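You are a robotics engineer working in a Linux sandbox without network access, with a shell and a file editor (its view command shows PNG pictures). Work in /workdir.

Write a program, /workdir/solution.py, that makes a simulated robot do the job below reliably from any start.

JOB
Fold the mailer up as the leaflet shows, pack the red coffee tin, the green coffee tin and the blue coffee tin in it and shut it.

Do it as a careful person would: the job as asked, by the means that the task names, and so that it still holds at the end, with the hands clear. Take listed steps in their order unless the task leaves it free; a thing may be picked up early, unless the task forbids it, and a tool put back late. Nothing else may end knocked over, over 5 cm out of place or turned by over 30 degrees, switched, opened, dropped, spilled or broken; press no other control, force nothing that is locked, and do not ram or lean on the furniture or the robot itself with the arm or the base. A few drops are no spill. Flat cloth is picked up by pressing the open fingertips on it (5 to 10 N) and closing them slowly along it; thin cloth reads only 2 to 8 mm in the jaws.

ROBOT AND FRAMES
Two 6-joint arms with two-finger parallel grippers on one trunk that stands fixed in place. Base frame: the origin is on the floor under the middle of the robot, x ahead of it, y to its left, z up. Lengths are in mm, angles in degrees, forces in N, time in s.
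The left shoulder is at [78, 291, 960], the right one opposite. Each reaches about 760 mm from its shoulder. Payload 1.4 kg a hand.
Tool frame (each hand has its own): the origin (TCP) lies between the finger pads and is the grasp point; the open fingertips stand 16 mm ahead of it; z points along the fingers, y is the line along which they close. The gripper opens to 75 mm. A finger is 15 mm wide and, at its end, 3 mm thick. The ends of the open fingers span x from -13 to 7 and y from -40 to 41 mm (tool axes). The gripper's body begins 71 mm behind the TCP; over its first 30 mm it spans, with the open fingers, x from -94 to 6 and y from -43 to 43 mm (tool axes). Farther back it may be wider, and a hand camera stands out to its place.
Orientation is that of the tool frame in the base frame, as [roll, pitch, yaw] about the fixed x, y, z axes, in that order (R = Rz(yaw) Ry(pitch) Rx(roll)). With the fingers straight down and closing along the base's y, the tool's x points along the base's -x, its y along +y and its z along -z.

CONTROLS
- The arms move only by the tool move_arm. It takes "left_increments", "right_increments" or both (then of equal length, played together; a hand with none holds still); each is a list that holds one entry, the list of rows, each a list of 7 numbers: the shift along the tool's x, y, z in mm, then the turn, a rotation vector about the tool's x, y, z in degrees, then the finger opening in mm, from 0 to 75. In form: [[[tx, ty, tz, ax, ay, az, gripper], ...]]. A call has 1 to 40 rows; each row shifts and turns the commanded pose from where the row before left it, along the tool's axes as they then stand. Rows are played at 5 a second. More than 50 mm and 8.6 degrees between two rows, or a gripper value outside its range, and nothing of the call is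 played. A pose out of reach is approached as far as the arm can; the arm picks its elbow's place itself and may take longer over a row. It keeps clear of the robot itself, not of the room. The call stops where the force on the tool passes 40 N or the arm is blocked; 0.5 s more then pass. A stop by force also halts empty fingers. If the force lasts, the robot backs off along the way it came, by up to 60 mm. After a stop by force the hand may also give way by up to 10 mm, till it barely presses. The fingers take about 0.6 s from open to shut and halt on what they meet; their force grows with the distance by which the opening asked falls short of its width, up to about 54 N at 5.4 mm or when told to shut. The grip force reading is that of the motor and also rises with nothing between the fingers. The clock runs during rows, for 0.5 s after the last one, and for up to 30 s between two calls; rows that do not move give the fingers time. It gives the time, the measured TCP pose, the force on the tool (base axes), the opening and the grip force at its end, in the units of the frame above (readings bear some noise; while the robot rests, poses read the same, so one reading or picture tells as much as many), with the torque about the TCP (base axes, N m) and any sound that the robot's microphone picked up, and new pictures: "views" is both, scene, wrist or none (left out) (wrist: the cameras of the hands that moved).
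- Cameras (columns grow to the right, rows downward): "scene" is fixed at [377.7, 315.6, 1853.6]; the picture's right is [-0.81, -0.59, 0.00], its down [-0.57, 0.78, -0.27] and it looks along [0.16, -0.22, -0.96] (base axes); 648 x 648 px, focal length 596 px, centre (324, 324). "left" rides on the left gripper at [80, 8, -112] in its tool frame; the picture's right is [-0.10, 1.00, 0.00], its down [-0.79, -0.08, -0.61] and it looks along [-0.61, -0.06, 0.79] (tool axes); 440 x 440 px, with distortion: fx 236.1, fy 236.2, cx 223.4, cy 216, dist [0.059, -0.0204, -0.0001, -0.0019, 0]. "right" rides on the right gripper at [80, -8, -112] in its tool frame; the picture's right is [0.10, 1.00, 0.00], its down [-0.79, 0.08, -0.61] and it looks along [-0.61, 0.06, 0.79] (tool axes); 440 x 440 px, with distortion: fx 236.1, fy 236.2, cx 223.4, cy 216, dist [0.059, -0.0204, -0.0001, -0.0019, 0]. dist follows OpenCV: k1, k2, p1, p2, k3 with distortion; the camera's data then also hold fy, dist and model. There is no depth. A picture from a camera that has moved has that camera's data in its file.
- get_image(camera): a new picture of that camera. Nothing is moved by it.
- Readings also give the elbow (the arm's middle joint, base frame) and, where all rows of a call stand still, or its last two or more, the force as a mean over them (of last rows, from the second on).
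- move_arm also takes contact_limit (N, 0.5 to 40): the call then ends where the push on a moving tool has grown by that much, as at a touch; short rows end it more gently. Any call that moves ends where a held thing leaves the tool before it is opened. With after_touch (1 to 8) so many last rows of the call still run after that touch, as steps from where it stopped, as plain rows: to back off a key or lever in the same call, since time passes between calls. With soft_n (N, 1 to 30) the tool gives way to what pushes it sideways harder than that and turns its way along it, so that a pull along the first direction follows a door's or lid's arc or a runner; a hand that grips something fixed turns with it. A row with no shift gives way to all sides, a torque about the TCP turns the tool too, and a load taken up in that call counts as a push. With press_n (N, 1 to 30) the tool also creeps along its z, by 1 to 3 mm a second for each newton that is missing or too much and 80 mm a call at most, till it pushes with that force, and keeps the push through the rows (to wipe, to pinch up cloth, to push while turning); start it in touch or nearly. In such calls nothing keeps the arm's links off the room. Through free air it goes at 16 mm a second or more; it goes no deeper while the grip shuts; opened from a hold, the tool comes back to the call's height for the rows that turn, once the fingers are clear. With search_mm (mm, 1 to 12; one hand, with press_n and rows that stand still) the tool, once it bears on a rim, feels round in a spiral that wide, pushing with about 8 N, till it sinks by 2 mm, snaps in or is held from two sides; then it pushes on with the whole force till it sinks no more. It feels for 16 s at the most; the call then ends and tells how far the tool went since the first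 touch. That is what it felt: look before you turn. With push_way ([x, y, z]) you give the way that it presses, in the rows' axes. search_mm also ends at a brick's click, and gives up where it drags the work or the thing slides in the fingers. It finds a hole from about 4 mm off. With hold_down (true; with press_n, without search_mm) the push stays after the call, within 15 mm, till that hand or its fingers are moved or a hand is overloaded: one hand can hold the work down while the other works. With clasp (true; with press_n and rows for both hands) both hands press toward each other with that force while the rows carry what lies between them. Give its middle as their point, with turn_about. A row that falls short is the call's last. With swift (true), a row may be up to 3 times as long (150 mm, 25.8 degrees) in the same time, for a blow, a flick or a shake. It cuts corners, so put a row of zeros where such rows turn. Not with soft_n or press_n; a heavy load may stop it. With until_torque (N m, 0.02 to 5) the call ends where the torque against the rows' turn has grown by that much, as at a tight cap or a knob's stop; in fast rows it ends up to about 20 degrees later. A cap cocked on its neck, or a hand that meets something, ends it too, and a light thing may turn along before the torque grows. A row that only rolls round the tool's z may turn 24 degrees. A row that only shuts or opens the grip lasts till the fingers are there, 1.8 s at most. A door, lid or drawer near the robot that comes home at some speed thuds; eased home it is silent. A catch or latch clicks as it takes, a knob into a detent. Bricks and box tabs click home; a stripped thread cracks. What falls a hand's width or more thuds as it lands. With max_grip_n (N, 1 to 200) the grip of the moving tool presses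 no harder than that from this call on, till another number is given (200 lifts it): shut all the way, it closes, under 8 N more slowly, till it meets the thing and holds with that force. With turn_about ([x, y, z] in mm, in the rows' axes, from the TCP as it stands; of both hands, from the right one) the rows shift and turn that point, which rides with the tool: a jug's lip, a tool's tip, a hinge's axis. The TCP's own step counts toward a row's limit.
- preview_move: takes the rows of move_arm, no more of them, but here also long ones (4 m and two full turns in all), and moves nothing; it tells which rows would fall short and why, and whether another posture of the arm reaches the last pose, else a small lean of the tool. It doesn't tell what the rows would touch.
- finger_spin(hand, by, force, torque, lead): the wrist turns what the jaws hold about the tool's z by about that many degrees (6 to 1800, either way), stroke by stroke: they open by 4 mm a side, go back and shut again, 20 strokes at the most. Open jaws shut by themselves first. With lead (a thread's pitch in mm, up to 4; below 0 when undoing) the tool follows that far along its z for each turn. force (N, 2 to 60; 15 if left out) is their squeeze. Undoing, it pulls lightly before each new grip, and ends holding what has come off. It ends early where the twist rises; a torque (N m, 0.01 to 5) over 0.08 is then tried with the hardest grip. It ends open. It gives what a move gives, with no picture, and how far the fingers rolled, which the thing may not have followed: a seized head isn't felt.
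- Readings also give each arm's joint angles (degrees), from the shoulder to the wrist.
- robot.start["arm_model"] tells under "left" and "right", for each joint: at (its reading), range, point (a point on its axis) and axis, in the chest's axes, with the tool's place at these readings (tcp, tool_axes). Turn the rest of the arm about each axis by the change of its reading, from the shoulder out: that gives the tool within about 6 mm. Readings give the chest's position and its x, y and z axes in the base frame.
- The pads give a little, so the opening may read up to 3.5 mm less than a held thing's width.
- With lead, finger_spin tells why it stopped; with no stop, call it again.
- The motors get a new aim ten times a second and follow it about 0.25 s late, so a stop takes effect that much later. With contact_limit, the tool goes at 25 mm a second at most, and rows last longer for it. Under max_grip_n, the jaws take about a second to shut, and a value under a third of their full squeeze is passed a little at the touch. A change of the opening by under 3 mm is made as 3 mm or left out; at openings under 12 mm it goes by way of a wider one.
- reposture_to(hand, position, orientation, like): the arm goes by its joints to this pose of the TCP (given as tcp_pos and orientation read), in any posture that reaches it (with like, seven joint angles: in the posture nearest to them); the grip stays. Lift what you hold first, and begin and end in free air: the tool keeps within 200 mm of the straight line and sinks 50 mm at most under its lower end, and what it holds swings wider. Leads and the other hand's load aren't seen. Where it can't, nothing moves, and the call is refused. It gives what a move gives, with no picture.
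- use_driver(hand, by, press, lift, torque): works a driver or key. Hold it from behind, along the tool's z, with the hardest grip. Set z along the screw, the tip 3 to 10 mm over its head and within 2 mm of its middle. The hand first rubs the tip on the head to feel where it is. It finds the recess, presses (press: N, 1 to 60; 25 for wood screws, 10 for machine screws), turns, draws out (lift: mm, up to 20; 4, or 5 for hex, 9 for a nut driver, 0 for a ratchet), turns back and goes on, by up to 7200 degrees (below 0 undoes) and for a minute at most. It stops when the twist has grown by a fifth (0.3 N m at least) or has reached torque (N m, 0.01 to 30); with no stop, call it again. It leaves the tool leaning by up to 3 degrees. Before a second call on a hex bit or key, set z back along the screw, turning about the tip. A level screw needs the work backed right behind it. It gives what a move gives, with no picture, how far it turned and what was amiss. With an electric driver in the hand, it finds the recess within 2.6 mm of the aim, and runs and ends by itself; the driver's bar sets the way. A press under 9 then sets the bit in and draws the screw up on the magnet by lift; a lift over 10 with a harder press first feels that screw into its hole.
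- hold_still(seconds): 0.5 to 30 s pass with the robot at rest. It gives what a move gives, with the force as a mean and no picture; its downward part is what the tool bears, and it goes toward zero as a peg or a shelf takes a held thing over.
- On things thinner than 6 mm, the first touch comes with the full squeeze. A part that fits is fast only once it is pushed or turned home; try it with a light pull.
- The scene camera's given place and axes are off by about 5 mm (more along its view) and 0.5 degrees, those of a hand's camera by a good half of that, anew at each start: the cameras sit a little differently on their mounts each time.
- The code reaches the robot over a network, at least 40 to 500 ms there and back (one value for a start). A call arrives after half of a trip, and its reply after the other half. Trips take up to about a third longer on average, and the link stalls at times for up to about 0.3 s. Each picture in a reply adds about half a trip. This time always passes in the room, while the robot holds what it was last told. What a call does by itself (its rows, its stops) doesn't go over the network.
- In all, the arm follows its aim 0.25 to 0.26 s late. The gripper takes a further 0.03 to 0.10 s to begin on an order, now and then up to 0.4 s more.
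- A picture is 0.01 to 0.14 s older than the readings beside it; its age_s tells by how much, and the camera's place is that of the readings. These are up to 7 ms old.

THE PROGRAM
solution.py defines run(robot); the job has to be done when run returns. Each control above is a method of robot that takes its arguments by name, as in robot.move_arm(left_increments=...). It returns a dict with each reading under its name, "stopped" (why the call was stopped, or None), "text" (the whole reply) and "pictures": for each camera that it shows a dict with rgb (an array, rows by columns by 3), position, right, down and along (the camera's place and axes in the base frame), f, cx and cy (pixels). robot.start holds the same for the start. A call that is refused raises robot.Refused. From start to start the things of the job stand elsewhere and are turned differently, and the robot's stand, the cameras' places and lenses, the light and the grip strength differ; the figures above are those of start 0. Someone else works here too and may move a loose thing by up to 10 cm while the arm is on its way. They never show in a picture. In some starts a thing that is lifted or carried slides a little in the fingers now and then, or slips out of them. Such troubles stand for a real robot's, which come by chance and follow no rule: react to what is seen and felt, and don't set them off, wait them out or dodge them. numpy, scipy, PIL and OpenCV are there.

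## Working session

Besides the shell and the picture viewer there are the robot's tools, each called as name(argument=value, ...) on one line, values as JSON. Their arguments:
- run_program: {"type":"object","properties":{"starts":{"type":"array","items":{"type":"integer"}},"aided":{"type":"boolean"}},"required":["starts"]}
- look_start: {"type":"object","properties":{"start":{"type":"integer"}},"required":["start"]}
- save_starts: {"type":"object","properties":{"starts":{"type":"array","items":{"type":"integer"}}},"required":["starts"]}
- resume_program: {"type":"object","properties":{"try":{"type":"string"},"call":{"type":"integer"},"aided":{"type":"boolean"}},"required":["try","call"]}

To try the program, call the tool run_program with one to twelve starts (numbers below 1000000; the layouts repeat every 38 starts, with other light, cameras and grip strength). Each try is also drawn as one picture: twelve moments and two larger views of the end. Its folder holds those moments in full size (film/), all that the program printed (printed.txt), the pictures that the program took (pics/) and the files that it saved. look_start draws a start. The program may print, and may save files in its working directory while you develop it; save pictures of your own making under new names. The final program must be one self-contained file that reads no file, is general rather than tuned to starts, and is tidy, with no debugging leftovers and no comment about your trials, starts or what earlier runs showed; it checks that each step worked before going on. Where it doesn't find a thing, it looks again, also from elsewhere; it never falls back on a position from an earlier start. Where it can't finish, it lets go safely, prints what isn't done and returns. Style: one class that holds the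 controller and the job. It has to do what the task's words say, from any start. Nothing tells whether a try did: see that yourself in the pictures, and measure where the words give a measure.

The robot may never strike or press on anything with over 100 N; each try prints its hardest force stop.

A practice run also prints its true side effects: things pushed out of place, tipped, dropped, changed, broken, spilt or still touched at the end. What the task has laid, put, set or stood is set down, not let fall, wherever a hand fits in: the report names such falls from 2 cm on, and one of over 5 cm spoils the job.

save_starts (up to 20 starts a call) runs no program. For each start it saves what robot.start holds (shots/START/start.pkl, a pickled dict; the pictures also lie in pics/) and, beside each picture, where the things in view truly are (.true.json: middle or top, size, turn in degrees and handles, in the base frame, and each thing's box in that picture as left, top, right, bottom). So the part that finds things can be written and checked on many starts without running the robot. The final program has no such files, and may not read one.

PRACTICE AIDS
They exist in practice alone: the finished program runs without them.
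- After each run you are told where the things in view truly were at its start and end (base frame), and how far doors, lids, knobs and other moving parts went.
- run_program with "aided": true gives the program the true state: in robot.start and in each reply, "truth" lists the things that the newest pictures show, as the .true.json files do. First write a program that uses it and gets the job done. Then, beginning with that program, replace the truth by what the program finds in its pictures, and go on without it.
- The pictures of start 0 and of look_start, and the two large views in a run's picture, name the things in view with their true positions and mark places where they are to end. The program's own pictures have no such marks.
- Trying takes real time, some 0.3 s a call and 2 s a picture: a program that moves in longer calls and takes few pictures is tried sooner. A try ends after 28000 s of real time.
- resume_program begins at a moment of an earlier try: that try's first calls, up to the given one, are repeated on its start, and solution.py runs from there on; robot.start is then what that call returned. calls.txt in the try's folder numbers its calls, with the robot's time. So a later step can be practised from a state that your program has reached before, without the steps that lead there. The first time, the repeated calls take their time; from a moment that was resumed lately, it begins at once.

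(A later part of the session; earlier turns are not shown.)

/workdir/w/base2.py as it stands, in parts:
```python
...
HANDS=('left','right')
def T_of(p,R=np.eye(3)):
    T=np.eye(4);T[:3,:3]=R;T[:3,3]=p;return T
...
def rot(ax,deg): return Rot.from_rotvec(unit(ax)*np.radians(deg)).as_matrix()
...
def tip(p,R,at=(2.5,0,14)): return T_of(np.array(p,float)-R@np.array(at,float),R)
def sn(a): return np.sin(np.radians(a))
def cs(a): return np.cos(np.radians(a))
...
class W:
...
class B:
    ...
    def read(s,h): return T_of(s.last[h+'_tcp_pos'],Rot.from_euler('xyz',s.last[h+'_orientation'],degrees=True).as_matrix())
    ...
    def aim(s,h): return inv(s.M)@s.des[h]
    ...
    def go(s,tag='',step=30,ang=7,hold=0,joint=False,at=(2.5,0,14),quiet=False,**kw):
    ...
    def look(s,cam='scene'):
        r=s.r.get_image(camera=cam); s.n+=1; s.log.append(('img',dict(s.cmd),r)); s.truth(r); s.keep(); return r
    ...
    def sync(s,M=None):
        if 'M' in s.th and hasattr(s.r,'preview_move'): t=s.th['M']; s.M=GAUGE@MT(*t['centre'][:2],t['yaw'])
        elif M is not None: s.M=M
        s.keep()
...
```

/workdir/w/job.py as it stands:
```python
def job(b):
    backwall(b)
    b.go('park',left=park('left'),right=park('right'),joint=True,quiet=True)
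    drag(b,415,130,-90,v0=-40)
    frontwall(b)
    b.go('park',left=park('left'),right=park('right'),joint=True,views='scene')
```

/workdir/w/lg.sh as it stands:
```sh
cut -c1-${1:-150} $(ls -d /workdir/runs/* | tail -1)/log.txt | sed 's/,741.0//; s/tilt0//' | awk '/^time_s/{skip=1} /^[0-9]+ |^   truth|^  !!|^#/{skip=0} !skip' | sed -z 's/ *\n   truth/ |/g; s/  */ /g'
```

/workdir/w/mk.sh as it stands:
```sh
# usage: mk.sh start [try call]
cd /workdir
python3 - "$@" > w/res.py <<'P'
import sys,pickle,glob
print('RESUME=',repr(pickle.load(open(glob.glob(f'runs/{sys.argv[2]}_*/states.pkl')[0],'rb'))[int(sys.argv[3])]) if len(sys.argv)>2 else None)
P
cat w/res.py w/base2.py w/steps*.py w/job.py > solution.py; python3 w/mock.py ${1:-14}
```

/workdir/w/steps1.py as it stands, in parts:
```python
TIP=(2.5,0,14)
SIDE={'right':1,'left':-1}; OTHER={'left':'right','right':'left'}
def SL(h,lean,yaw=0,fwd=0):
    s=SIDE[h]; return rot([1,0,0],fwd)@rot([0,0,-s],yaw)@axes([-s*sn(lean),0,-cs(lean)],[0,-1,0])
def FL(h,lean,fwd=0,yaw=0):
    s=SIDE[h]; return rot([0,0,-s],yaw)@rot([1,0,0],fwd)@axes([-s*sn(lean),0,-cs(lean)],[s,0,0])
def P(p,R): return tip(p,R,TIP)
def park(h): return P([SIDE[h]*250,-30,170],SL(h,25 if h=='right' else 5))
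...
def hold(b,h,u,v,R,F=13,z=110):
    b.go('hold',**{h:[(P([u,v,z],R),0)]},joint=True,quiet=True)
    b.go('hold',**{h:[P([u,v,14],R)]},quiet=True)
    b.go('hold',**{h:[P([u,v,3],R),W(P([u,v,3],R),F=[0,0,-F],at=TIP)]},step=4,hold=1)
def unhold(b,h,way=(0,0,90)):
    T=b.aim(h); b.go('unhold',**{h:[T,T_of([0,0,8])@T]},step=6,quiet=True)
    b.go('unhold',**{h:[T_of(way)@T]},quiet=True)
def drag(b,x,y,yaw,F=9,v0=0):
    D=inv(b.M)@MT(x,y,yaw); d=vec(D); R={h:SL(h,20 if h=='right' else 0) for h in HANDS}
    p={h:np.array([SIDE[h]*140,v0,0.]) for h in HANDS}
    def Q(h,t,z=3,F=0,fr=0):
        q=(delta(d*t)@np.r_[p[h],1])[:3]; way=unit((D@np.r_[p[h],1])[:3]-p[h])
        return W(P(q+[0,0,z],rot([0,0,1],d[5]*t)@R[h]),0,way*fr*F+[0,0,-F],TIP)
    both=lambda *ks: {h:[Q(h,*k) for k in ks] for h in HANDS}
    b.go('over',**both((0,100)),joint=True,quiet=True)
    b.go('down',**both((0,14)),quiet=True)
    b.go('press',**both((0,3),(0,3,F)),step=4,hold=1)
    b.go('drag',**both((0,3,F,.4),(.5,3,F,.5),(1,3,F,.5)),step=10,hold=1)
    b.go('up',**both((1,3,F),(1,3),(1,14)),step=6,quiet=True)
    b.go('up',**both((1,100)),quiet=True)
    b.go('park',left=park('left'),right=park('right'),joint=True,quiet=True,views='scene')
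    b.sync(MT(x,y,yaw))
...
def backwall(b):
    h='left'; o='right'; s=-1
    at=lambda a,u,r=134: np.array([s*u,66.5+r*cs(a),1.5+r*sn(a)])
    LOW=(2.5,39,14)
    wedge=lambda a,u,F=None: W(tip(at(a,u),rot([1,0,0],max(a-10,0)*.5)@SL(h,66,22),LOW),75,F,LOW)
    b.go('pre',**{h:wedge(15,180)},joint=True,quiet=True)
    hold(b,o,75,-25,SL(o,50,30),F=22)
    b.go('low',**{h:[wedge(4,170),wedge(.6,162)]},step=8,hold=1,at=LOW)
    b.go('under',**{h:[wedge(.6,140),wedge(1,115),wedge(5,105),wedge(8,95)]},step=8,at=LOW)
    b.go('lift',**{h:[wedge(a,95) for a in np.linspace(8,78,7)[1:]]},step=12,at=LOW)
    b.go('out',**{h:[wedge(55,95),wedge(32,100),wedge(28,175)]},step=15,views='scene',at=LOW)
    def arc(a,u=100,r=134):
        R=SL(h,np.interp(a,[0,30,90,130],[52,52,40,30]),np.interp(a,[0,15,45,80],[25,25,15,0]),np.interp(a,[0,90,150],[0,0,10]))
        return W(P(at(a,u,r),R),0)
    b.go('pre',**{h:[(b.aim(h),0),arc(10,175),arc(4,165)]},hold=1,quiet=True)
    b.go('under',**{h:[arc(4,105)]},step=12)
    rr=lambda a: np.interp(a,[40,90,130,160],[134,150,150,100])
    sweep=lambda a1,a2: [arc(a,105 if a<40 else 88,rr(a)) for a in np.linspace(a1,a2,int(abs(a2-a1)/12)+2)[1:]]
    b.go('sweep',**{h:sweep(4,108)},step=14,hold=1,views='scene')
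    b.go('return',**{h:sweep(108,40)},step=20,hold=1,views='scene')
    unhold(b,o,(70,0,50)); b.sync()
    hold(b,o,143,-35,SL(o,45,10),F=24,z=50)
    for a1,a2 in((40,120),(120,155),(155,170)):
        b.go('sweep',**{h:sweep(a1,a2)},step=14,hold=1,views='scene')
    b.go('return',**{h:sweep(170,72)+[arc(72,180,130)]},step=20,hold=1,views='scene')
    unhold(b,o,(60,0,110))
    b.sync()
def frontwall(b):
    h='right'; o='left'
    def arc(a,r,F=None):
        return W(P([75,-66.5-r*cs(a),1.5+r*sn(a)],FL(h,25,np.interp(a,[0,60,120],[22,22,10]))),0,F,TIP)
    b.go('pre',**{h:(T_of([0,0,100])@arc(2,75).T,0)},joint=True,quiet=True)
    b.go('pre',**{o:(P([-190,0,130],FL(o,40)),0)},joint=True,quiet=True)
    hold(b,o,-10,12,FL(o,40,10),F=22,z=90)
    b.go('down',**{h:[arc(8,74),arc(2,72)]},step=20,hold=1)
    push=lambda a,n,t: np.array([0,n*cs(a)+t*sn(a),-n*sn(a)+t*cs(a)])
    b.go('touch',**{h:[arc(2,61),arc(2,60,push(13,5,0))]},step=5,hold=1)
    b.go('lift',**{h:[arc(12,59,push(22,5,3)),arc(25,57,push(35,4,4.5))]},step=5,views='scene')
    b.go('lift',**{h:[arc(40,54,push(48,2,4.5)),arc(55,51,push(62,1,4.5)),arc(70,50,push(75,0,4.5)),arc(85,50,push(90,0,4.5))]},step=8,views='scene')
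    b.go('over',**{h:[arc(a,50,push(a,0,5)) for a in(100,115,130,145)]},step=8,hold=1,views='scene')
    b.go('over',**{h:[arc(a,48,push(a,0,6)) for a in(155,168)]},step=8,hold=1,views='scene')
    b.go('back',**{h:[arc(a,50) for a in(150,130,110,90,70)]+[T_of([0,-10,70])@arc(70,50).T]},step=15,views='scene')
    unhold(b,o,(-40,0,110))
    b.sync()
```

View /workdir/w/m.png

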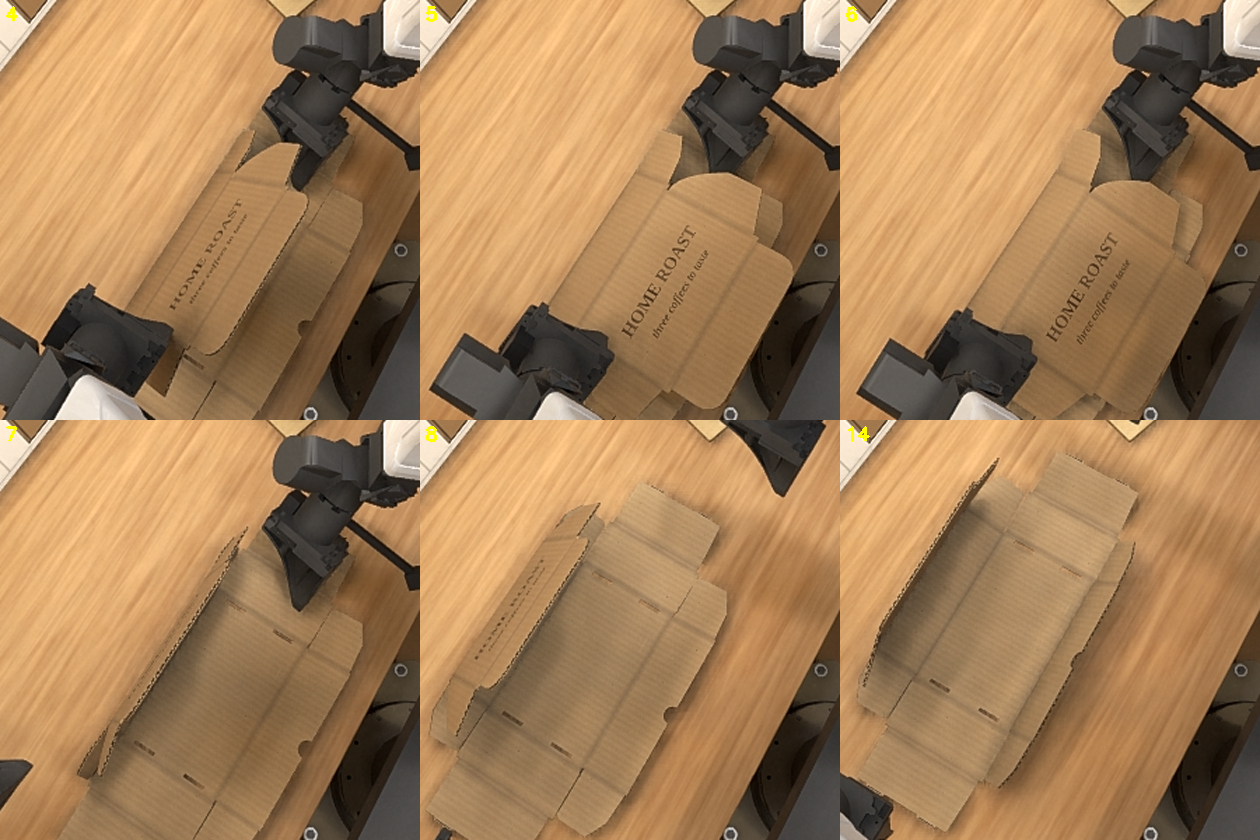

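```bash
cd /workdir; python3 - <<'E'
s=open('w/steps1.py').read()
s=s.replace("for a1,a2 in((40,120),(120,155),(155,170)):","for a1,a2 in((40,120),(120,143)):")
s=s.replace("sweep(170,72)+[arc(72,180,130)]","sweep(143,62)+[arc(62,180,130)]")
s=s.replace("rr=lambda a: np.interp(a,[40,90,130,160],[134,150,150,100])","rr=lambda a: np.interp(a,[40,90,120,143],[134,150,145,120])")
s=s.replace("for a in(100,115,130,145)]},step=8,hold=1,views='scene')\n    b.go('over',**{h:[arc(a,48,push(a,0,6)) for a in(155,168)]},step=8,hold=1,views='scene')","for a in(100,115,130)]},step=8,hold=1,views='scene')\n    b.go('over',**{h:[arc(a,50,push(a,0,6)) for a in(140,)]},step=8,hold=1,views='scene')")
s=s.replace("for a in(150,130,110,90,70)]+[T_of([0,-10,70])@arc(70,50).T]","for a in(130,110,90,70,55)]+[T_of([0,-10,70])@arc(55,50).T]")
open('w/steps1.py','w').write(s)
open('w/steps2.py','w').write('''def ear(b,h,f,th=73,top=135):
    s=SIDE[h]; er=np.array([0,f*cs(th),sn(th)]); n=np.array([0,-f*sn(th),cs(th)]); U=np.array([s,0,0.]); R=SL(h,55,20)
    def arc(a,r=42): return P(np.array([105*s,66.5*f,1.5])+28*er+r*(U*cs(a)+n*sn(a))+5*(U*sn(a)-n*cs(a)),R)
    a0=-22 if f>0 else -32
    b.go('pre',**{h:(T_of([s*70,0,60])@arc(a0,48),0)},joint=True,quiet=True)
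    b.go('ear',**{h:[arc(a0,48)]+[arc(a) for a in np.linspace(0,top,8)]},step=14,hold=1,views='scene')
    b.go('back',**{h:[arc(a) for a in np.linspace(top,50,5)[1:]]+[T_of([s*50,0,70])@arc(50)]},step=20,views='scene',quiet=True)
def flap(b,h,v=-10):
    s=SIDE[h]; X=lambda u,z: np.array([s*u,v,z]); RR=lambda lean,pitch: SL(h,lean)@rot([0,1,0],-pitch)
    sy=np.sign(SL(h,50)[2,1]); UP=lambda w:(2.5,sy*(w/2+1.4),13)
    def rise(a,r,lean=58,pitch=0): return W(P(X(108.3+r*cs(a),1.5+r*sn(a)),RR(lean,pitch)),0)
    def roll(phi,r=42):
        I=np.array([108.3-6.8*sn(phi/2),64.6+6.8*cs(phi/2)]); u=I+r*np.array([-sn(phi),cs(phi)])+3*np.array([cs(phi),sn(phi)])
        if phi<60: w=64*phi/60; lean=50
        else:
            d=np.array([111.5,np.interp(phi,[90,120,150,180],[42,38,28,22.6])])-u; w=np.hypot(*d)-2.8; lean=np.degrees(np.arctan2(-d[1],d[0]))
        return W(tip(X(*u),RR(lean,np.interp(phi,[0,60],[10,22])),UP(w)),w)
    b.go('pre',**{h:(T_of([0,0,70])@rise(0,146).T,0)},joint=True,quiet=True)
    b.go('low',**{h:[rise(4,146),rise(.5,142)]},step=15,hold=1)
    b.go('under',**{h:[rise(.5,124),rise(4,119),rise(10,115),rise(25,112)]},step=6,views='scene')
    b.go('raise',**{h:[rise(40,110),rise(55,110,56),rise(70,110,53,5),rise(80,112,50,10),roll(0)]},step=14,hold=1,views='scene')
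    for ph in((15,30,45,60),(75,90),(105,120,135),(150,165)):
        b.go('roll',**{h:[roll(p) for p in ph]},step=6,hold=1,views='scene')
    b.go('click',**{h:[roll(175),W(roll(180).T,0)]},step=6,hold=4,views='scene',max_grip_n=30)
    T=b.aim(h); b.go('off',**{h:[W(T,30),T_of([0,-30,90])@T]},step=20,views='scene',max_grip_n=200)
def side(b,h):
    o=OTHER[h]
    b.go('pre',**{h:(park(h),0)},joint=True,quiet=True)
    hold(b,o,-40*SIDE[h],-5,FL(o,30),F=15,z=130)
    ear(b,h,1); ear(b,h,-1)
    unhold(b,o,(-SIDE[h]*40,0,130)); b.sync()
def closeflap(b,h):
    o=OTHER[h]
    b.go('pre',**{h:(park(h),0)},joint=True,quiet=True)
    hold(b,o,-50*SIDE[h],-5,FL(o,30),F=18,z=130)
    flap(b,h)
    unhold(b,o,(-SIDE[h]*40,0,130)); b.sync()
''')
open('w/job.py','w').write("""def job(b):
    backwall(b)
    b.go('park',left=park('left'),right=park('right'),joint=True,quiet=True)
    drag(b,415,130,-90,v0=-40)
    frontwall(b)
    side(b,'right'); side(b,'left')
    b.go('park',left=park('left'),right=park('right'),joint=True,views='scene')
    closeflap(b,'right')
    b.go('park',left=park('left'),right=park('right'),joint=True,views='scene')
""")
E
sh w/mk.sh 14 024 53
```

```text
mock time 241
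```

resume_program(try="runs/024_start14", call=53, aided=true)

```text
start 14: the program ran to its end; ended at 373 s after 86 calls; force stops 0; side effects: none; picture: runs/029_start14/film.png
truly, at the start (base frame, mm): mailer middle [353.0, 66.0, 741.0], turned -102.0 degrees; coffee tin middle [488.0, -280.0, 768.0], turned 64.0 degrees; mailer inside top [357.0, 65.0, 743.0], turned -102.0 degrees; coffee tin middle [579.0, -307.0, 768.0], turned 73.0 degrees; coffee tin middle [670.0, -334.0, 768.0], turned 82.0 degrees; mailer front wall middle [258.0, 86.0, 741.0], turned to 0.0 degrees (shut 90.0, open 0.0); mailer right front ear middle [231.0, -46.0, 741.0], turned to -0.0 degrees (shut 90.0, open 0.0); mailer right outer wall middle [324.0, -71.0, 741.0], turned to 0.0 degrees (shut 90.0, open 0.0); mailer right wall top middle [317.0, -106.0, 741.0], turned to 0.0 degrees (shut 90.0, open 0.0); mailer right inner wall middle [310.0, -139.0, 741.0], turned to 0.0 degrees (shut 90.0, open 0.0); mailer back wall middle [449.0, 45.0, 741.0], turned to -0.0 degrees (shut 90.0, open 0.0); mailer right back ear middle [420.0, -86.0, 741.0], turned to 0.0 degrees (shut 90.0, open 0.0); mailer left front ear middle [286.0, 217.0, 741.0], turned to -0.0 degrees (shut 90.0, open 0.0); mailer left outer wall middle [382.0, 202.0, 741.0], turned to 0.0 degrees (shut 90.0, open 0.0); mailer left wall top middle [389.0, 237.0, 741.0], turned to 0.0 degrees (shut 90.0, open 0.0); mailer left back ear middle [476.0, 177.0, 741.0], turned to 0.0 degrees (shut 90.0, open 0.0)
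truly, at the end (base frame, mm): mailer middle [422.0, 136.0, 741.0], turned -88.0 degrees; coffee tin middle [488.0, -280.0, 768.0], turned 64.0 degrees; mailer inside top [426.0, 136.0, 743.0], turned -88.0 degrees; coffee tin middle [579.0, -307.0, 768.0], turned 73.0 degrees; coffee tin middle [670.0, -334.0, 768.0], turned 82.0 degrees; mailer right inner wall middle [426.0, 25.0, 831.0], turned to 54.2 degrees (shut 90.0, open 0.0); mailer right wall top middle [426.0, 5.0, 804.0], turned to 7.0 degrees (shut 90.0, open 0.0); mailer left inner wall middle [416.0, 344.0, 748.0], turned to 10.5 degrees (shut 90.0, open 0.0); mailer left front ear middle [359.0, 252.0, 782.0], turned to 64.9 degrees (shut 90.0, open 0.0); mailer left wall top middle [417.0, 311.0, 742.0], turned to 0.3 degrees (shut 90.0, open 0.0); mailer right outer wall middle [426.0, 17.0, 771.0], turned to 69.8 degrees (shut 90.0, open 0.0); mailer right front ear middle [367.0, 29.0, 783.0], turned to 90.1 degrees (shut 90.0, open 0.0); mailer left outer wall middle [418.0, 276.0, 742.0], turned to 0.6 degrees (shut 90.0, open 0.0); mailer left back ear middle [488.0, 255.0, 782.0], turned to 65.4 degrees (shut 90.0, open 0.0); mailer right back ear middle [492.0, 33.0, 784.0], turned to 89.8 degrees (shut 90.0, open 0.0); mailer left lid wing middle [571.0, 259.0, 839.0], turned to 21.9 degrees (shut 90.0, open 0.0)
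truly, parts that move: mailer front wall turns from 90 (shut) to 0 (open) degrees: 0 at the start, 0 to 137.2 on the way, 56.6 at the end; mailer right front ear turns from 90 (shut) to 0 (open) degrees: -0 at the start, -4.7 to 160.2 on the way, 90.1 at the end; mailer right outer wall turns from 90 (shut) to 0 (open) degrees: 0 at the start, 0 to 126.3 on the way, 69.8 at the end; mailer right wall top turns from 90 (shut) to 0 (open) degrees: 0 at the start, 0 to 20.1 on the way, 7 at the end; mailer right inner wall turns from 90 (shut) to 0 (open) degrees: 0 at the start, 0 to 103.9 on the way, 54.2 at the end; mailer back wall turns from 90 (shut) to 0 (open) degrees: -0 at the start, -0 to 136 on the way, 45.1 at the end; mailer right back ear turns from 90 (shut) to 0 (open) degrees: 0 at the start, -1.9 to 159.9 on the way, 89.8 at the end; mailer left front ear turns from 90 (shut) to 0 (open) degrees: -0 at the start, -4.7 to 127.8 on the way, 64.9 at the end
```

```bash
cd /workdir; sh w/lg.sh 170 | tail -n +8
```

```text
65 return l [-89 170 90] e [-1.2 1.3 2.8] r [0.3 0.2 -0.1] F [0.8 -1.8 -0.4] w 0.0 | @3,4,-2 BW=57 L=2
70 hold r [145 -40 3.1] e [1.9 -5.4 0.1] r [-0.9 -0.1 0.2] F [-0.0 -1.6 25] w 0.0 | @2,-2,0 BW=56
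71 sweep l [-87 -0.4 130] e [1.2 5.6 2.9] r [0.7 -0.5 -0.2] F [-1.2 3.8 0.7] w 0.0 | @2,-2,0 BW=116 L=5 RFE=1
72 sweep l [-87 -21 78] e [1.5 8.5 3.9] r [1.8 -0.7 0.0] F [0.1 1.7 2.9] w 0.0 | @2,-2,0 BW=136 L=9 LBE=-2 RBE=-2
73 return l [-179 126 119] e [0.9 -1.5 2.5] r [0.1 -0.1 0.1] F [0.7 -3.5 -0.4] w 0.0 | @2,-2,0
79 press l [-139 -38 2.8] e [0.7 2.4 -0.2] r [0.5 -0.2 -0.0] F [-0.1 0.6 7.0] w 0.0 
79 press r [143 -40 3.2] e [2.8 -0.0 0.2] r [0.5 -0.2 0.0] F [-0.7 0.8 7.3] w 0.0 | @0,0,0
80 drag l [-153 14.1 2.6] e [-2.5 14.6 -0.4] r [3.2 0.3 -0.2] F [0.7 -4.5 8.8] w 0.0 
80 drag r [133 21 2.6] e [3.7 7.8 -0.4] r [2.1 -1.0 -0.5] F [1.7 -3.9 6.0] w 0.0 | @-13,49,2 | @-13,48,2 LWG=22
88 hold l [-12.0 10.1 2.4] e [-2.0 -1.9 -0.6] r [-0.1 -0.2 0.1] F [0.6 1.2 23] w 0.0 | @0,0,0 BW=61 L=0
89 down r [76 -139 6.5] e [0.7 -0.1 2.5] r [0.2 0.0 -0.2] F [-0.2 -0.8 1.7] w 0.0 | @0,0,0
90 touch r [77 -129 5.1] e [1.7 -2.3 1.5] r [-0.6 -0.0 -0.2] F [-0.1 -6.6 1.9] w 0.0 | @0,0,0 FW=12
91 lift r [78 -119 27] e [2.6 -0.8 1.4] r [-0.3 -0.4 -0.7] F [1.1 -6.4 -2.0] w 0.0 | @0,0,0 FW=34
92 lift r [78 -70 54] e [3.0 0.7 2.4] r [0.5 0.0 -0.3] F [2.4 -5.6 1.3] w 0.0 | @0,2,1 FW=85
93 over r [77 -32 43] e [1.5 2.2 3.4] r [0.1 0.1 -0.3] F [2.3 -5.4 1.3] w 0.0 | @0,2,1 FW=130
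94 over r [77 -27 38] e [1.7 0.7 4.3] r [0.1 -0.2 -0.4] F [0.7 -4.4 6.5] w 0.0 | @0,2,1 FW=137 LFE=-5 RFE=-5
95 back r [77 -106 113] e [1.5 -0.5 0.8] r [-0.1 0.2 0.3] F [0.0 -0.8 -1.5] w 0.0 | @0,2,1 FW=72 LFE=-1 RFE=-1
101 hold l [-41 -6.0 2.9] e [-0.6 -1.0 -0.1] r [-0.1 -0.1 0.2] F [-0.3 0.3 19.3] w 0.0 | @-0,-0,-0
103 ear r [79 41 40] e [0.4 -1.7 2.3] r [0.1 0.0 0.0] F [1.9 -1.7 0.3] w 0.0 | @-0,-0,-0 BW=57 RBE=127 | @-0,-0,-0 RBE=65
106 ear r [81 -42 40] e [1.8 1.2 2.1] r [0.5 -0.3 -0.1] F [0.6 0.6 1.3] w 0.0 | @-0,-0,-0 FW=66 RFE=129 | @-0,-0,-0 RFE=66
113 hold r [44 -6.2 3.3] e [3.9 -1.2 0.3] r [-0.0 -0.3 -0.1] F [1.6 -0.5 16.8] w 0.0 | @-0,-0,-0
115 ear l [-79 44 39] e [-0.0 1.0 1.4] r [0.1 -0.1 -0.1] F [-1.1 -2.8 0.8] w 0.0 | @-0,-0,-0 LBE=129 | @-0,-0,-0 LBE=66
118 ear l [-80 -40 39] e [-0.7 2.7 1.2] r [0.3 0.1 -0.2] F [-0.7 1.6 -1.0] w 0.0 | @1,-0,-0 LFE=128 | @1,-0,-0 LFE=65
122 park l [-250 -29 170] e [-0.2 1.1 -0.0] r [0.1 -0.2 0.0] F [0.2 0.2 0.2] w 0.0 
122 park r [251 -31 172] e [1.5 -0.6 2.4] r [0.3 0.0 0.1] F [-0.4 3.7 -1.7] w 0.0 | @0,-0,-0
126 hold l [-51 -4.8 3.2] e [-1.0 0.2 0.2] r [0.1 -0.1 0.0] F [0.8 0.2 17.9] w 0.0 | @0,-0,-0
128 low r [254 -11.3 5.5] e [3.5 -1.3 2.8] r [0.2 -0.2 -0.3] F [-0.5 -0.9 1.1] w 0.0 | @0,-0,-0
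129 under r [213 -12.4 48] e [3.1 -2.4 -1.0] r [0.6 -0.8 0.0] F [1.1 2.6 -1.7] w 0.0 | @0,-0,-0 RIW=21 ROW=15 RWT=7
130 raise r [113 -13.0 113] e [1.9 -3.2 1.5] r [0.1 -0.3 -0.1] F [0.5 2.0 -0.3] w 0.0 | @0,-0,-0 FW=65 RBE=81 RFE=83 RIW=23 ROW=76 RWT=8
131 roll r [87 -9.2 78] e [-3.0 0.5 10.7] r [0.7 1.5 0.5] F [1.2 -0.3 2.7] w 64.2 | @0,-0,-0 RBE=102 RFE=102 RIW=30 ROW=95 RWT=13
132 roll r [79 -8.3 68] e [-6.8 1.3 11.8] r [0.5 2.3 0.4] F [2.4 -1.4 4.5] w 55.5 | @0,-0,-0 BW=58 FW=64 RBE=116 RFE=120 RIW=47 ROW=102 RWT=15
133 roll r [71 -6.9 60] e [-19.6 2.8 25] r [1.0 5.5 0.6] F [5.9 -4.8 22] w 39.0 | @-2,1,1 BW=61 FW=58 RBE=137 RFE=138 RIW=57 ROW=108 RWT=20
134 roll r [69 -1.2 47] e [-31 8.4 23] r [2.3 7.5 0.7] F [-0.8 -5.5 17.2] w 21.5 | @-3,1,1 BW=43 FW=44 RBE=160 RFE=160 RIW=89 ROW=123
135 click r [68 -1.6 46] e [-37 8.0 24] r [2.2 8.9 0.7] F [-3.4 -4.9 20] w 19.8 | @-3,1,1 BW=37 FW=38 RIW=104 ROW=126 RWT=5
136 off r [105 -38 113] e [-0.2 1.3 1.0] r [0.2 -0.5 0.1] F [0.2 0.3 -0.9] w 29.8 | @-3,1,1 BW=45 FW=57 RBE=90 RFE=90 RIW=55 ROW=72 RWT=7
139 park l [-248 -29 169] e [1.6 1.3 -1.3] r [0.1 -0.2 -0.4] F [-0.2 -1.2 -1.3] w 0.0 
139 park r [251 -30 172] e [0.8 -0.1 1.7] r [0.0 -0.0 -0.0] F [-1.0 4.4 0.4] w 29.8 | @0,-0,-0 ROW=70
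# calls 139
```

```bash
cd /workdir; python3 - <<'E'
s=open('w/steps1.py').read()
s=s.replace("""    b.go('return',**{h:sweep(143,62)+[arc(62,180,130)]},step=20,hold=1,views='scene')""",
"""    b.go('slide',**{h:[arc(146,88,90),arc(143,88,62),arc(140,88,52)]},step=12,hold=1,views='scene')
    for a,F in((150,10),(160,18),(163,26)):
        b.go('press',**{h:W(arc(a-5,88,52).T,0,np.array([0,-sn(a),cs(a)])*F,TIP)},step=6,hold=2,views='scene')
    b.go('return',**{h:[arc(a,88,52) for a in np.linspace(150,60,9)]+[arc(60,190,70)]},step=15,hold=1,views='scene')
    b.look()""")
s=s.replace("""    b.go('over',**{h:[arc(a,50,push(a,0,6)) for a in(140,)]},step=8,hold=1,views='scene')""",
"""    for a,F in((145,10),(155,18),(160,26)): b.go('over',**{h:arc(a-3,50,push(a,0,F))},step=6,hold=2,views='scene')""")
s=s.replace("for a in(130,110,90,70,55)]+[T_of([0,-10,70])@arc(55,50).T]","for a in(150,130,110,90,70,60)]+[T_of([0,-10,70])@arc(60,50).T]")
open('w/steps1.py','w').write(s)
open('w/job.py','w').write("""def job(b):
    backwall(b)
    b.go('park',left=park('left'),right=park('right'),joint=True,quiet=True)
    drag(b,415,130,-90,v0=-40)
    frontwall(b)
    side(b,'right'); side(b,'left')
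    b.go('park',left=park('left'),right=park('right'),joint=True,views='scene')
    closeflap(b,'right')
    b.go('park',left=park('left'),right=park('right'),joint=True,views='scene')
""")
E
sh w/mk.sh 14 024 53
```

```text
mock time 254
```

resume_program(try="runs/024_start14", call=53, aided=true)

```text
start 14: the program ran to its end; ended at 233 s after 37 calls; force stops 0; side effects: none; picture: runs/030_start14/film.png
truly, at the start (base frame, mm): mailer middle [353.0, 66.0, 741.0], turned -102.0 degrees; coffee tin middle [488.0, -280.0, 768.0], turned 64.0 degrees; mailer inside top [357.0, 65.0, 743.0], turned -102.0 degrees; coffee tin middle [579.0, -307.0, 768.0], turned 73.0 degrees; coffee tin middle [670.0, -334.0, 768.0], turned 82.0 degrees; mailer front wall middle [258.0, 86.0, 741.0], turned to 0.0 degrees (shut 90.0, open 0.0); mailer right front ear middle [231.0, -46.0, 741.0], turned to -0.0 degrees (shut 90.0, open 0.0); mailer right outer wall middle [324.0, -71.0, 741.0], turned to 0.0 degrees (shut 90.0, open 0.0); mailer right wall top middle [317.0, -106.0, 741.0], turned to 0.0 degrees (shut 90.0, open 0.0); mailer right inner wall middle [310.0, -139.0, 741.0], turned to 0.0 degrees (shut 90.0, open 0.0); mailer back wall middle [449.0, 45.0, 741.0], turned to -0.0 degrees (shut 90.0, open 0.0); mailer right back ear middle [420.0, -86.0, 741.0], turned to 0.0 degrees (shut 90.0, open 0.0); mailer left front ear middle [286.0, 217.0, 741.0], turned to -0.0 degrees (shut 90.0, open 0.0); mailer left outer wall middle [382.0, 202.0, 741.0], turned to 0.0 degrees (shut 90.0, open 0.0); mailer left wall top middle [389.0, 237.0, 741.0], turned to 0.0 degrees (shut 90.0, open 0.0); mailer left back ear middle [476.0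, 177.0, 741.0], turned to 0.0 degrees (shut 90.0, open 0.0)
truly, at the end (base frame, mm): mailer middle [542.0, 90.0, 741.0], turned -94.0 degrees; coffee tin middle [488.0, -280.0, 768.0], turned 64.0 degrees; mailer inside top [546.0, 89.0, 743.0], turned -94.0 degrees; coffee tin middle [579.0, -307.0, 768.0], turned 73.0 degrees; coffee tin middle [670.0, -334.0, 768.0], turned 82.0 degrees; mailer right front ear middle [437.0, -38.0, 749.0], turned to 0.7 degrees (shut 90.0, open 0.0); mailer front wall middle [446.0, 97.0, 749.0], turned to 13.3 degrees (shut 90.0, open 0.0); mailer left lid wing middle [585.0, 206.0, 866.0], turned to 22.2 degrees (shut 90.0, open 0.0); mailer left inner wall middle [557.0, 298.0, 747.0], turned to 10.5 degrees (shut 90.0, open 0.0); mailer right lid wing middle [576.0, -34.0, 868.0], turned to 0.6 degrees (shut 90.0, open 0.0); mailer left wall top middle [555.0, 264.0, 742.0], turned to 0.3 degrees (shut 90.0, open 0.0); mailer right outer wall middle [533.0, -50.0, 741.0], turned to -0.0 degrees (shut 90.0, open 0.0); mailer left front ear middle [456.0, 231.0, 748.0], turned to -0.1 degrees (shut 90.0, open 0.0); mailer lid middle [585.0, 87.0, 867.0], turned to 10.7 degrees (shut 90.0, open 0.0); mailer tuck flap middle [560.0, 89.0, 956.0], turned to 0.1 degrees (shut 90.0, open 0.0); mailer right wall top middle [530.0, -85.0, 742.0], turned to 0.4 degrees (shut 90.0, open 0.0)
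truly, parts that move: mailer front wall turns from 90 (shut) to 0 (open) degrees: 0 at the start, 0 to 13.5 on the way, 13.3 at the end; mailer right front ear turns from 90 (shut) to 0 (open) degrees: -0 at the start, -0 to 1 on the way, 0.7 at the end; mailer right outer wall turns from 90 (shut) to 0 (open) degrees: 0 at the start, 0 to 0.1 on the way, -0 at the end; mailer right wall top turns from 90 (shut) to 0 (open) degrees: 0 at the start, 0 to 0.5 on the way, 0.4 at the end; mailer right inner wall turns from 90 (shut) to 0 (open) degrees: 0 at the start, 0 to 10.7 on the way, 10.7 at the end; mailer back wall turns from 90 (shut) to 0 (open) degrees: -0 at the start, -0 to 159.8 on the way, 95.2 at the end; mailer right back ear turns from 90 (shut) to 0 (open) degrees: 0 at the start, -64.4 to 0 on the way, -30 at the end; mailer left front ear turns from 90 (shut) to 0 (open) degrees: -0 at the start, -0.1 to -0 on the way, -0.1 at the end
margin pre left 0 -42.2 [7.3 73 14.5 102 -41 105]
```

```bash
cd /workdir; sh w/lg.sh 170 | tail -n +11 | grep -v -E 'park|hold|drag| press . \[-?1[34]'
```

```text
72 sweep l [-87 -22 78] e [1.2 7.3 3.8] r [1.5 -0.6 0.1] F [0.1 2.6 1.6] w 0.0 | @2,-2,0 BW=136 L=10 LBE=-2 RBE=-2
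73 slide l [-86 17.2 42] e [2.1 -9.5 7.1] r [-2.5 -1.4 0.5] F [-5.2 -3.4 13.7] w 0.0 | @2,-2,0 BW=141 L=2 LBE=-8 RBE=-8
74 press l [-86 13.8 37] e [1.7 -10.1 5.6] r [-2.6 -1.4 0.6] F [-4.1 4.0 16.0] w 0.0 | @2,-2,0 BW=146 LBE=-21 RBE=-21
75 press l [-86 6.9 29] e [2.4 -12.5 5.5] r [-3.2 -1.8 0.6] F [-4.1 5.9 27] w 0.0 | @2,-2,0 BW=151 LBE=-35 RBE=-35
76 press l [-85 4.0 22] e [2.8 -14.3 0.8] r [-3.0 -1.3 0.3] F [-2.2 8.0 26] w 0.0 | @2,-2,0 BW=160 LBE=-64 RBE=-64
77 return l [-189 103 63] e [0.8 1.9 1.3] r [0.0 -0.3 0.0] F [1.6 -3.1 0.9] w 0.0 | @2,-2,0 LBE=-31 RBE=-33 | @2,-2,0
 !! margin pre left 0 -42.2 [7.3 73 14.5 102 -41 105]
 !! pre left hand out of reach, approached as far as the arm can: row 12 (row 12: joint 4 at its end (1 is at the shoulder); short by 13.0 mm and 5.0 degrees)
# calls 90
```

```bash
cd /workdir; python3 - <<'E'
s=open('w/steps1.py').read()
s=s.replace("for a,F in((150,10),(160,18),(163,26)):","for a,F in((150,10),(160,18)):")
s=s.replace("for a,F in((145,10),(155,18),(160,26)):","for a,F in((145,10),(155,18)):")
s=s.replace("R={h:SL(h,20 if h=='right' else 0) for h in HANDS}","R={h:SL(h,20 if h=='right' else 0,0,15 if v0 else 0) for h in HANDS}")
open('w/steps1.py','w').write(s)
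s=open('w/steps2.py').read()
s=s.replace("th=73,top=135","th=84,top=130").replace("a0=-22 if f>0 else -32","a0=-40 if f>0 else -48").replace("np.linspace(0,top,8)","np.linspace(-20,top,9)")
open('w/steps2.py','w').write(s)
E
sh w/mk.sh 14 024 53
```

```text
mock time 246
```

resume_program(try="runs/024_start14", call=53, aided=true)

```text
start 14: the program ran to its end; ended at 324 s after 70 calls; force stops 0; side effects: mailer is still touched; picture: runs/031_start14/film.png
truly, at the start (base frame, mm): mailer middle [353.0, 66.0, 741.0], turned -102.0 degrees; coffee tin middle [488.0, -280.0, 768.0], turned 64.0 degrees; mailer inside top [357.0, 65.0, 743.0], turned -102.0 degrees; coffee tin middle [579.0, -307.0, 768.0], turned 73.0 degrees; coffee tin middle [670.0, -334.0, 768.0], turned 82.0 degrees; mailer front wall middle [258.0, 86.0, 741.0], turned to 0.0 degrees (shut 90.0, open 0.0); mailer right front ear middle [231.0, -46.0, 741.0], turned to -0.0 degrees (shut 90.0, open 0.0); mailer right outer wall middle [324.0, -71.0, 741.0], turned to 0.0 degrees (shut 90.0, open 0.0); mailer right wall top middle [317.0, -106.0, 741.0], turned to 0.0 degrees (shut 90.0, open 0.0); mailer right inner wall middle [310.0, -139.0, 741.0], turned to 0.0 degrees (shut 90.0, open 0.0); mailer back wall middle [449.0, 45.0, 741.0], turned to -0.0 degrees (shut 90.0, open 0.0); mailer right back ear middle [420.0, -86.0, 741.0], turned to 0.0 degrees (shut 90.0, open 0.0); mailer left front ear middle [286.0, 217.0, 741.0], turned to -0.0 degrees (shut 90.0, open 0.0); mailer left outer wall middle [382.0, 202.0, 741.0], turned to 0.0 degrees (shut 90.0, open 0.0); mailer left wall top middle [389.0, 237.0, 741.0], turned to 0.0 degrees (shut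 90.0, open 0.0); mailer left back ear middle [476.0, 177.0, 741.0], turned to 0.0 degrees (shut 90.0, open 0.0)
truly, at the end (base frame, mm): mailer middle [414.0, 143.0, 741.0], turned -82.0 degrees; coffee tin middle [488.0, -280.0, 768.0], turned 64.0 degrees; mailer inside top [418.0, 143.0, 743.0], turned -82.0 degrees; coffee tin middle [579.0, -307.0, 768.0], turned 73.0 degrees; coffee tin middle [670.0, -334.0, 768.0], turned 82.0 degrees; mailer right front ear middle [385.0, 20.0, 776.0], turned to 65.8 degrees (shut 90.0, open 0.0); mailer front wall middle [342.0, 133.0, 772.0], turned to 79.1 degrees (shut 90.0, open 0.0); mailer left front ear middle [311.0, 262.0, 769.0], turned to -25.2 degrees (shut 90.0, open 0.0); mailer right back ear middle [478.0, 33.0, 778.0], turned to 64.6 degrees (shut 90.0, open 0.0); mailer right outer wall middle [433.0, 4.0, 742.0], turned to 0.0 degrees (shut 90.0, open 0.0); mailer back wall middle [488.0, 153.0, 772.0], turned to 74.8 degrees (shut 90.0, open 0.0); mailer right wall top middle [438.0, -30.0, 742.0], turned to 0.4 degrees (shut 90.0, open 0.0); mailer left inner wall middle [384.0, 349.0, 747.0], turned to 10.5 degrees (shut 90.0, open 0.0); mailer left wall top middle [389.0, 316.0, 742.0], turned to 0.3 degrees (shut 90.0, open 0.0); mailer left outer wall middle [394.0, 281.0, 742.0], turned to 0.0 degrees (shut 90.0, open 0.0); mailer lid middle [513.0, 157.0, 865.0], turned to -0.0 degrees (shut 90.0, open 0.0)
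truly, parts that move: mailer front wall turns from 90 (shut) to 0 (open) degrees: 0 at the start, 0 to 152.1 on the way, 79.1 at the end; mailer right front ear turns from 90 (shut) to 0 (open) degrees: -0 at the start, -45.9 to 129.5 on the way, 65.8 at the end; mailer right outer wall turns from 90 (shut) to 0 (open) degrees: 0 at the start, 0 to 0.1 on the way, 0 at the end; mailer right wall top turns from 90 (shut) to 0 (open) degrees: 0 at the start, 0 to 0.5 on the way, 0.4 at the end; mailer right inner wall turns from 90 (shut) to 0 (open) degrees: 0 at the start, 0 to 10.7 on the way, 10.7 at the end; mailer back wall turns from 90 (shut) to 0 (open) degrees: -0 at the start, -0 to 151.4 on the way, 74.8 at the end; mailer right back ear turns from 90 (shut) to 0 (open) degrees: 0 at the start, -35.2 to 127.5 on the way, 64.6 at the end; mailer left front ear turns from 90 (shut) to 0 (open) degrees: -0 at the start, -25.2 to -0 on the way, -25.2 at the end
margin ear left 0 -12.6 [30 32 145 5.8 -57 4.2]
margin ear left 1 -2.2 [30 33 139 10.3 -57 4.7]
```

```bash
cd /workdir; sh w/lg.sh 170 | tail -n +13 | sed 's/ r \[[^]]*\] F/ F/'
```

```text
74 press l [-86 13.6 37] e [2.1 -10.3 5.8] F [-3.9 3.8 15.7] w 0.0 | @2,-2,0 BW=146 LBE=-21 RBE=-21
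75 press l [-85 6.8 29] e [2.7 -12.6 5.4] F [-4.1 6.3 27] w 0.0 | @2,-2,0 BW=151 LBE=-35 RBE=-35
76 return l [-191 103 66] e [-1.1 1.2 3.8] F [1.7 -3.5 1.5] w 0.0 | @2,-2,0 LBE=-19 RBE=-19 | @2,-2,0
83 press l [-139 -41 3.4] e [0.6 -1.0 0.4] F [0.9 2.2 5.6] w 0.0 
83 press r [142 -40 4.4] e [1.8 -0.3 1.4] F [-1.1 -0.7 9.0] w 0.0 | @0,0,0
84 drag l [-154 20 7.3] e [-3.2 21 4.3] F [-0.3 -1.5 -0.3] w 0.0 
84 drag r [131 16.4 3.6] e [1.8 3.7 0.6] F [3.1 -6.2 11.5] w 0.0 | @-15,35,7 LWG=20 | @-15,34,7
92 hold l [-9.9 10.4 3.1] e [0.1 -1.6 0.1] F [0.0 1.6 21] w 0.0 | @-0,0,0 BW=79 L=0
93 down r [78 -139 5.1] e [3.3 -1.0 1.0] F [1.2 -1.1 1.5] w 0.0 | @-0,0,0
94 touch r [79 -128 4.2] e [4.0 -1.9 0.6] F [0.2 -6.2 1.4] w 0.0 | @-0,0,0 FW=12
95 lift r [80 -119 25] e [4.9 -1.3 -0.8] F [3.1 -7.4 -1.3] w 0.0 | @-1,1,0 FW=32
96 lift r [78 -70 52] e [3.3 0.5 0.8] F [4.3 -8.0 -0.9] w 0.0 | @-1,2,1 FW=85
97 over r [78 -34 43] e [2.6 0.4 2.7] F [0.3 -3.0 2.6] w 0.0 | @-1,2,1 FW=129
98 over r [78 -27 34] e [2.7 0.5 1.9] F [1.9 -8.2 10.0] w 0.0 | @-1,2,1 FW=141 LFE=-12 RFE=-12
99 over r [77 -21 26] e [1.9 1.0 0.7] F [0.9 -7.9 18.5] w 0.0 | @-1,2,1 FW=152 RFE=-46
100 back r [74 -104 114] e [-0.6 -2.3 -0.9] F [3.0 -0.7 -0.9] w 0.0 | @-1,2,1 FW=83 RFE=-25
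106 hold l [-41 -6.4 3.7] e [-0.9 -1.4 0.7] F [-0.4 1.0 18.5] w 0.0 | @1,1,0
108 ear r [83 33 34] e [0.8 -1.3 0.9] F [1.0 -2.3 1.8] w 0.0 | @1,1,0 BW=76 RBE=128 | @1,1,0 RBE=65
111 ear r [83 -34 34] e [0.9 0.1 1.1] F [0.4 0.6 0.4] w 0.0 | @-4,5,2 FW=79 RFE=130 | @-4,5,2 RFE=66
118 hold r [43 -7.5 3.1] e [3.3 -2.5 0.1] F [0.1 -1.1 16.5] w 0.0 | @0,1,0
120 ear l [-84 33 34] e [-1.9 -0.8 0.7] F [-1.0 -0.7 0.3] w 0.0 | @0,1,0 BW=75 LBE=125 LFE=-25 | @0,1,0 LBE=64
 !! margin ear left 0 -12.6 [30 32 145 5.8 -57 4.2]
 !! margin ear left 1 -2.2 [30 33 139 10.3 -57 4.7]
 !! ear left hand out of reach, approached as far as the arm can: row 3 (row 3: the arm would meet the robot's body; short by 15.0 mm and 0.0 degrees)
123 ear l [-191 -120 77] e [-110 -86 44] F [-1.1 1.2 0.0] w 0.0 | @0,1,0
# calls 123
```

```bash
cd /workdir; cat > w/job.py <<'E'
def job(b):
    b.sync()
    flap(b,'right')
E
sh w/mk.sh 14 031 112
```

```text
mock time 23
```

resume_program(try="runs/031_start14", call=112, aided=true)

```text
start 14: the program ran to its end; ended at 318 s after 10 calls; force stops 0; side effects: mailer is still touched; picture: runs/032_start14/film.png
truly, at the start (base frame, mm): mailer middle [353.0, 66.0, 741.0], turned -102.0 degrees; coffee tin middle [488.0, -280.0, 768.0], turned 64.0 degrees; mailer inside top [357.0, 65.0, 743.0], turned -102.0 degrees; coffee tin middle [579.0, -307.0, 768.0], turned 73.0 degrees; coffee tin middle [670.0, -334.0, 768.0], turned 82.0 degrees; mailer front wall middle [258.0, 86.0, 741.0], turned to 0.0 degrees (shut 90.0, open 0.0); mailer right front ear middle [231.0, -46.0, 741.0], turned to -0.0 degrees (shut 90.0, open 0.0); mailer right outer wall middle [324.0, -71.0, 741.0], turned to 0.0 degrees (shut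 90.0, open 0.0); mailer right wall top middle [317.0, -106.0, 741.0], turned to 0.0 degrees (shut 90.0, open 0.0); mailer right inner wall middle [310.0, -139.0, 741.0], turned to 0.0 degrees (shut 90.0, open 0.0); mailer back wall middle [449.0, 45.0, 741.0], turned to -0.0 degrees (shut 90.0, open 0.0); mailer right back ear middle [420.0, -86.0, 741.0], turned to 0.0 degrees (shut 90.0, open 0.0); mailer left front ear middle [286.0, 217.0, 741.0], turned to -0.0 degrees (shut 90.0, open 0.0); mailer left outer wall middle [382.0, 202.0, 741.0], turned to 0.0 degrees (shut 90.0, open 0.0); mailer left wall top middle [389.0, 237.0, 741.0], turned to 0.0 degrees (shut 90.0, open 0.0); mailer left back ear middle [476.0, 177.0, 741.0], turned to 0.0 degrees (shut 90.0, open 0.0)
truly, at the end (base frame, mm): mailer middle [410.0, 141.0, 741.0], turned -84.0 degrees; coffee tin middle [488.0, -280.0, 768.0], turned 64.0 degrees; mailer inside top [414.0, 141.0, 743.0], turned -84.0 degrees; coffee tin middle [579.0, -307.0, 768.0], turned 73.0 degrees; coffee tin middle [670.0, -334.0, 768.0], turned 82.0 degrees; mailer right inner wall middle [424.0, 11.0, 817.0], turned to 63.7 degrees (shut 90.0, open 0.0); mailer front wall middle [338.0, 133.0, 772.0], turned to 80.0 degrees (shut 90.0, open 0.0); mailer right front ear middle [379.0, 26.0, 776.0], turned to 78.4 degrees (shut 90.0, open 0.0); mailer back wall middle [482.0, 148.0, 773.0], turned to 79.7 degrees (shut 90.0, open 0.0); mailer right wall top middle [426.0, -10.0, 792.0], turned to 21.7 degrees (shut 90.0, open 0.0); mailer left outer wall middle [395.0, 280.0, 742.0], turned to 0.0 degrees (shut 90.0, open 0.0); mailer right outer wall middle [424.0, 12.0, 765.0], turned to 48.5 degrees (shut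 90.0, open 0.0); mailer right back ear middle [465.0, 35.0, 776.0], turned to 78.2 degrees (shut 90.0, open 0.0); mailer left back ear middle [476.0, 282.0, 770.0], turned to -18.7 degrees (shut 90.0, open 0.0); mailer right lid wing middle [512.0, 30.0, 869.0], turned to 0.0 degrees (shut 90.0, open 0.0); mailer left wall top middle [391.0, 315.0, 742.0], turned to 0.3 degrees (shut 90.0, open 0.0)
truly, parts that move: mailer front wall turns from 90 (shut) to 0 (open) degrees: 0 at the start, 0 to 152.1 on the way, 80 at the end; mailer right front ear turns from 90 (shut) to 0 (open) degrees: -0 at the start, -45.9 to 129.5 on the way, 78.4 at the end; mailer right outer wall turns from 90 (shut) to 0 (open) degrees: 0 at the start, 0 to 92.8 on the way, 48.5 at the end; mailer right wall top turns from 90 (shut) to 0 (open) degrees: 0 at the start, 0 to 41.2 on the way, 21.7 at the end; mailer right inner wall turns from 90 (shut) to 0 (open) degrees: 0 at the start, 0 to 111.2 on the way, 63.7 at the end; mailer back wall turns from 90 (shut) to 0 (open) degrees: -0 at the start, -0 to 151.4 on the way, 79.7 at the end; mailer right back ear turns from 90 (shut) to 0 (open) degrees: 0 at the start, -35.2 to 127.5 on the way, 78.2 at the end; mailer left front ear turns from 90 (shut) to 0 (open) degrees: -0 at the start, -45.9 to -0 on the way, -25.2 at the end
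```

```bash
cd /workdir; sh w/lg.sh 170 | sed 's/ r \[[^]]*\] F/ F/'; head -5 runs/031_start14/calls.txt; grep -n -E '^ *(70|71|11[0-3])\b' runs/031_start14/calls.txt | cut -c1-150
```

```text
114 low r [251 -10.1 6.8] e [1.2 -0.1 4.0] F [-0.5 -1.4 1.5] w 0.0 | @0,-0,0
115 under r [212 -10.0 50] e [2.4 0.0 1.5] F [0.8 3.9 -2.9] w 0.0 | @0,-0,0 RIW=21 ROW=16 RWT=7
116 raise r [114 -10.3 115] e [2.7 -0.5 3.5] F [2.1 -2.5 0.5] w 0.0 | @0,-0,0 RBE=85 RFE=86 RIW=24 ROW=75 RWT=9
117 roll r [90 -8.4 76] e [-0.1 1.2 8.2] F [2.0 0.2 3.6] w 64.2 | @0,-0,0 RBE=92 RFE=93 RIW=35 ROW=91 RWT=17
118 roll r [86 -7.8 61] e [-0.3 1.8 5.1] F [3.6 -1.6 2.2] w 55.5 | @0,-0,0 RBE=101 RFE=104 RIW=40 ROW=93 RWT=41
119 roll r [89 -6.4 47] e [-1.6 3.2 11.7] F [2.9 -3.4 12.3] w 39.0 | @0,-0,0 RBE=94 RFE=95 RIW=89 ROW=91 RWT=33
120 roll r [95 -6.9 43] e [-4.6 2.7 18.0] F [4.7 -6.0 21] w 27.5 | @0,-0,0 BW=77 RBE=90 RFE=90 RIW=111 ROW=90 RWT=28
121 click r [98 -5.0 42] e [-6.9 4.6 21] F [2.6 -5.4 24] w 26.8 | @0,-0,0 BW=79 RWT=31
122 off r [108 -41 110] e [2.5 -1.4 -2.2] F [-0.7 2.3 -2.1] w 29.8 | @2,-3,-2 BW=80 FW=80 RBE=78 RFE=78 RIW=64 ROW=48 RWT=22
# calls 122
1 3.4 s move_arm
2 5.3 s move_arm
3 6.6 s move_arm
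4 8.9 s move_arm
5 12.4 s move_arm
70:70 183.1 s move_arm
71:71 187.6 s move_arm
110:110 286.0 s move_arm
111:111 290.5 s move_arm
112:112 293.0 s move_arm
113:113 295.0 s move_arm
```

```bash
cd /workdir; python3 - <<'E'
s=open('w/steps1.py').read()
s=s.replace("for a,F in((150,10),(160,18)):","for a,F in((150,10),(160,18),(163,26)):")
s=s.replace("for a,F in((145,10),(155,18)):","for a,F in((145,10),(155,18),(163,25)):")
s=s.replace("both((0,3,F,.4),(.5,3,F,.5),(1,3,F,.5))","both((.1,3,F,.2),(.5,3,F,.25),(1,3,F,.25))").replace("def drag(b,x,y,yaw,F=9","def drag(b,x,y,yaw,F=12")
s=s.replace("[arc(60,190,70)]},step=15,hold=1,views='scene')\n    b.look()","[arc(40,88,70),arc(40,200,75)]},step=15,hold=1,views='scene')")
open('w/steps1.py','w').write(s)
s=open('w/steps2.py').read()
s=s.replace("R=SL(h,55,20)","R=SL(h,55,20) if f>0 else FL(h,40,5)").replace("+28*er+","+20*er+").replace("a0=-40 if f>0 else -48","a0=-52").replace("np.linspace(-20,top,9)","np.linspace(-32,top,10)").replace("th=84,top=130","th=86,top=125")
open('w/steps2.py','w').write(s)
open('w/job.py','w').write("""def job(b):
    backwall(b)
    b.go('park',left=park('left'),right=park('right'),joint=True,quiet=True)
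    drag(b,415,130,-90,v0=-40)
    frontwall(b)
    side(b,'right'); side(b,'left')
    b.go('park',left=park('left'),right=park('right'),joint=True,views='scene')
    closeflap(b,'right')
    b.go('park',left=park('left'),right=park('right'),joint=True,views='scene')
""")
E
sh w/mk.sh 14 024 53
```

```text
margin pre left 0 -18.4 [27 13.7 129 54 -39 124]
margin ear left 0 -10.9 [11.2 18.2 142 23 -42 104]
mock time 255
```

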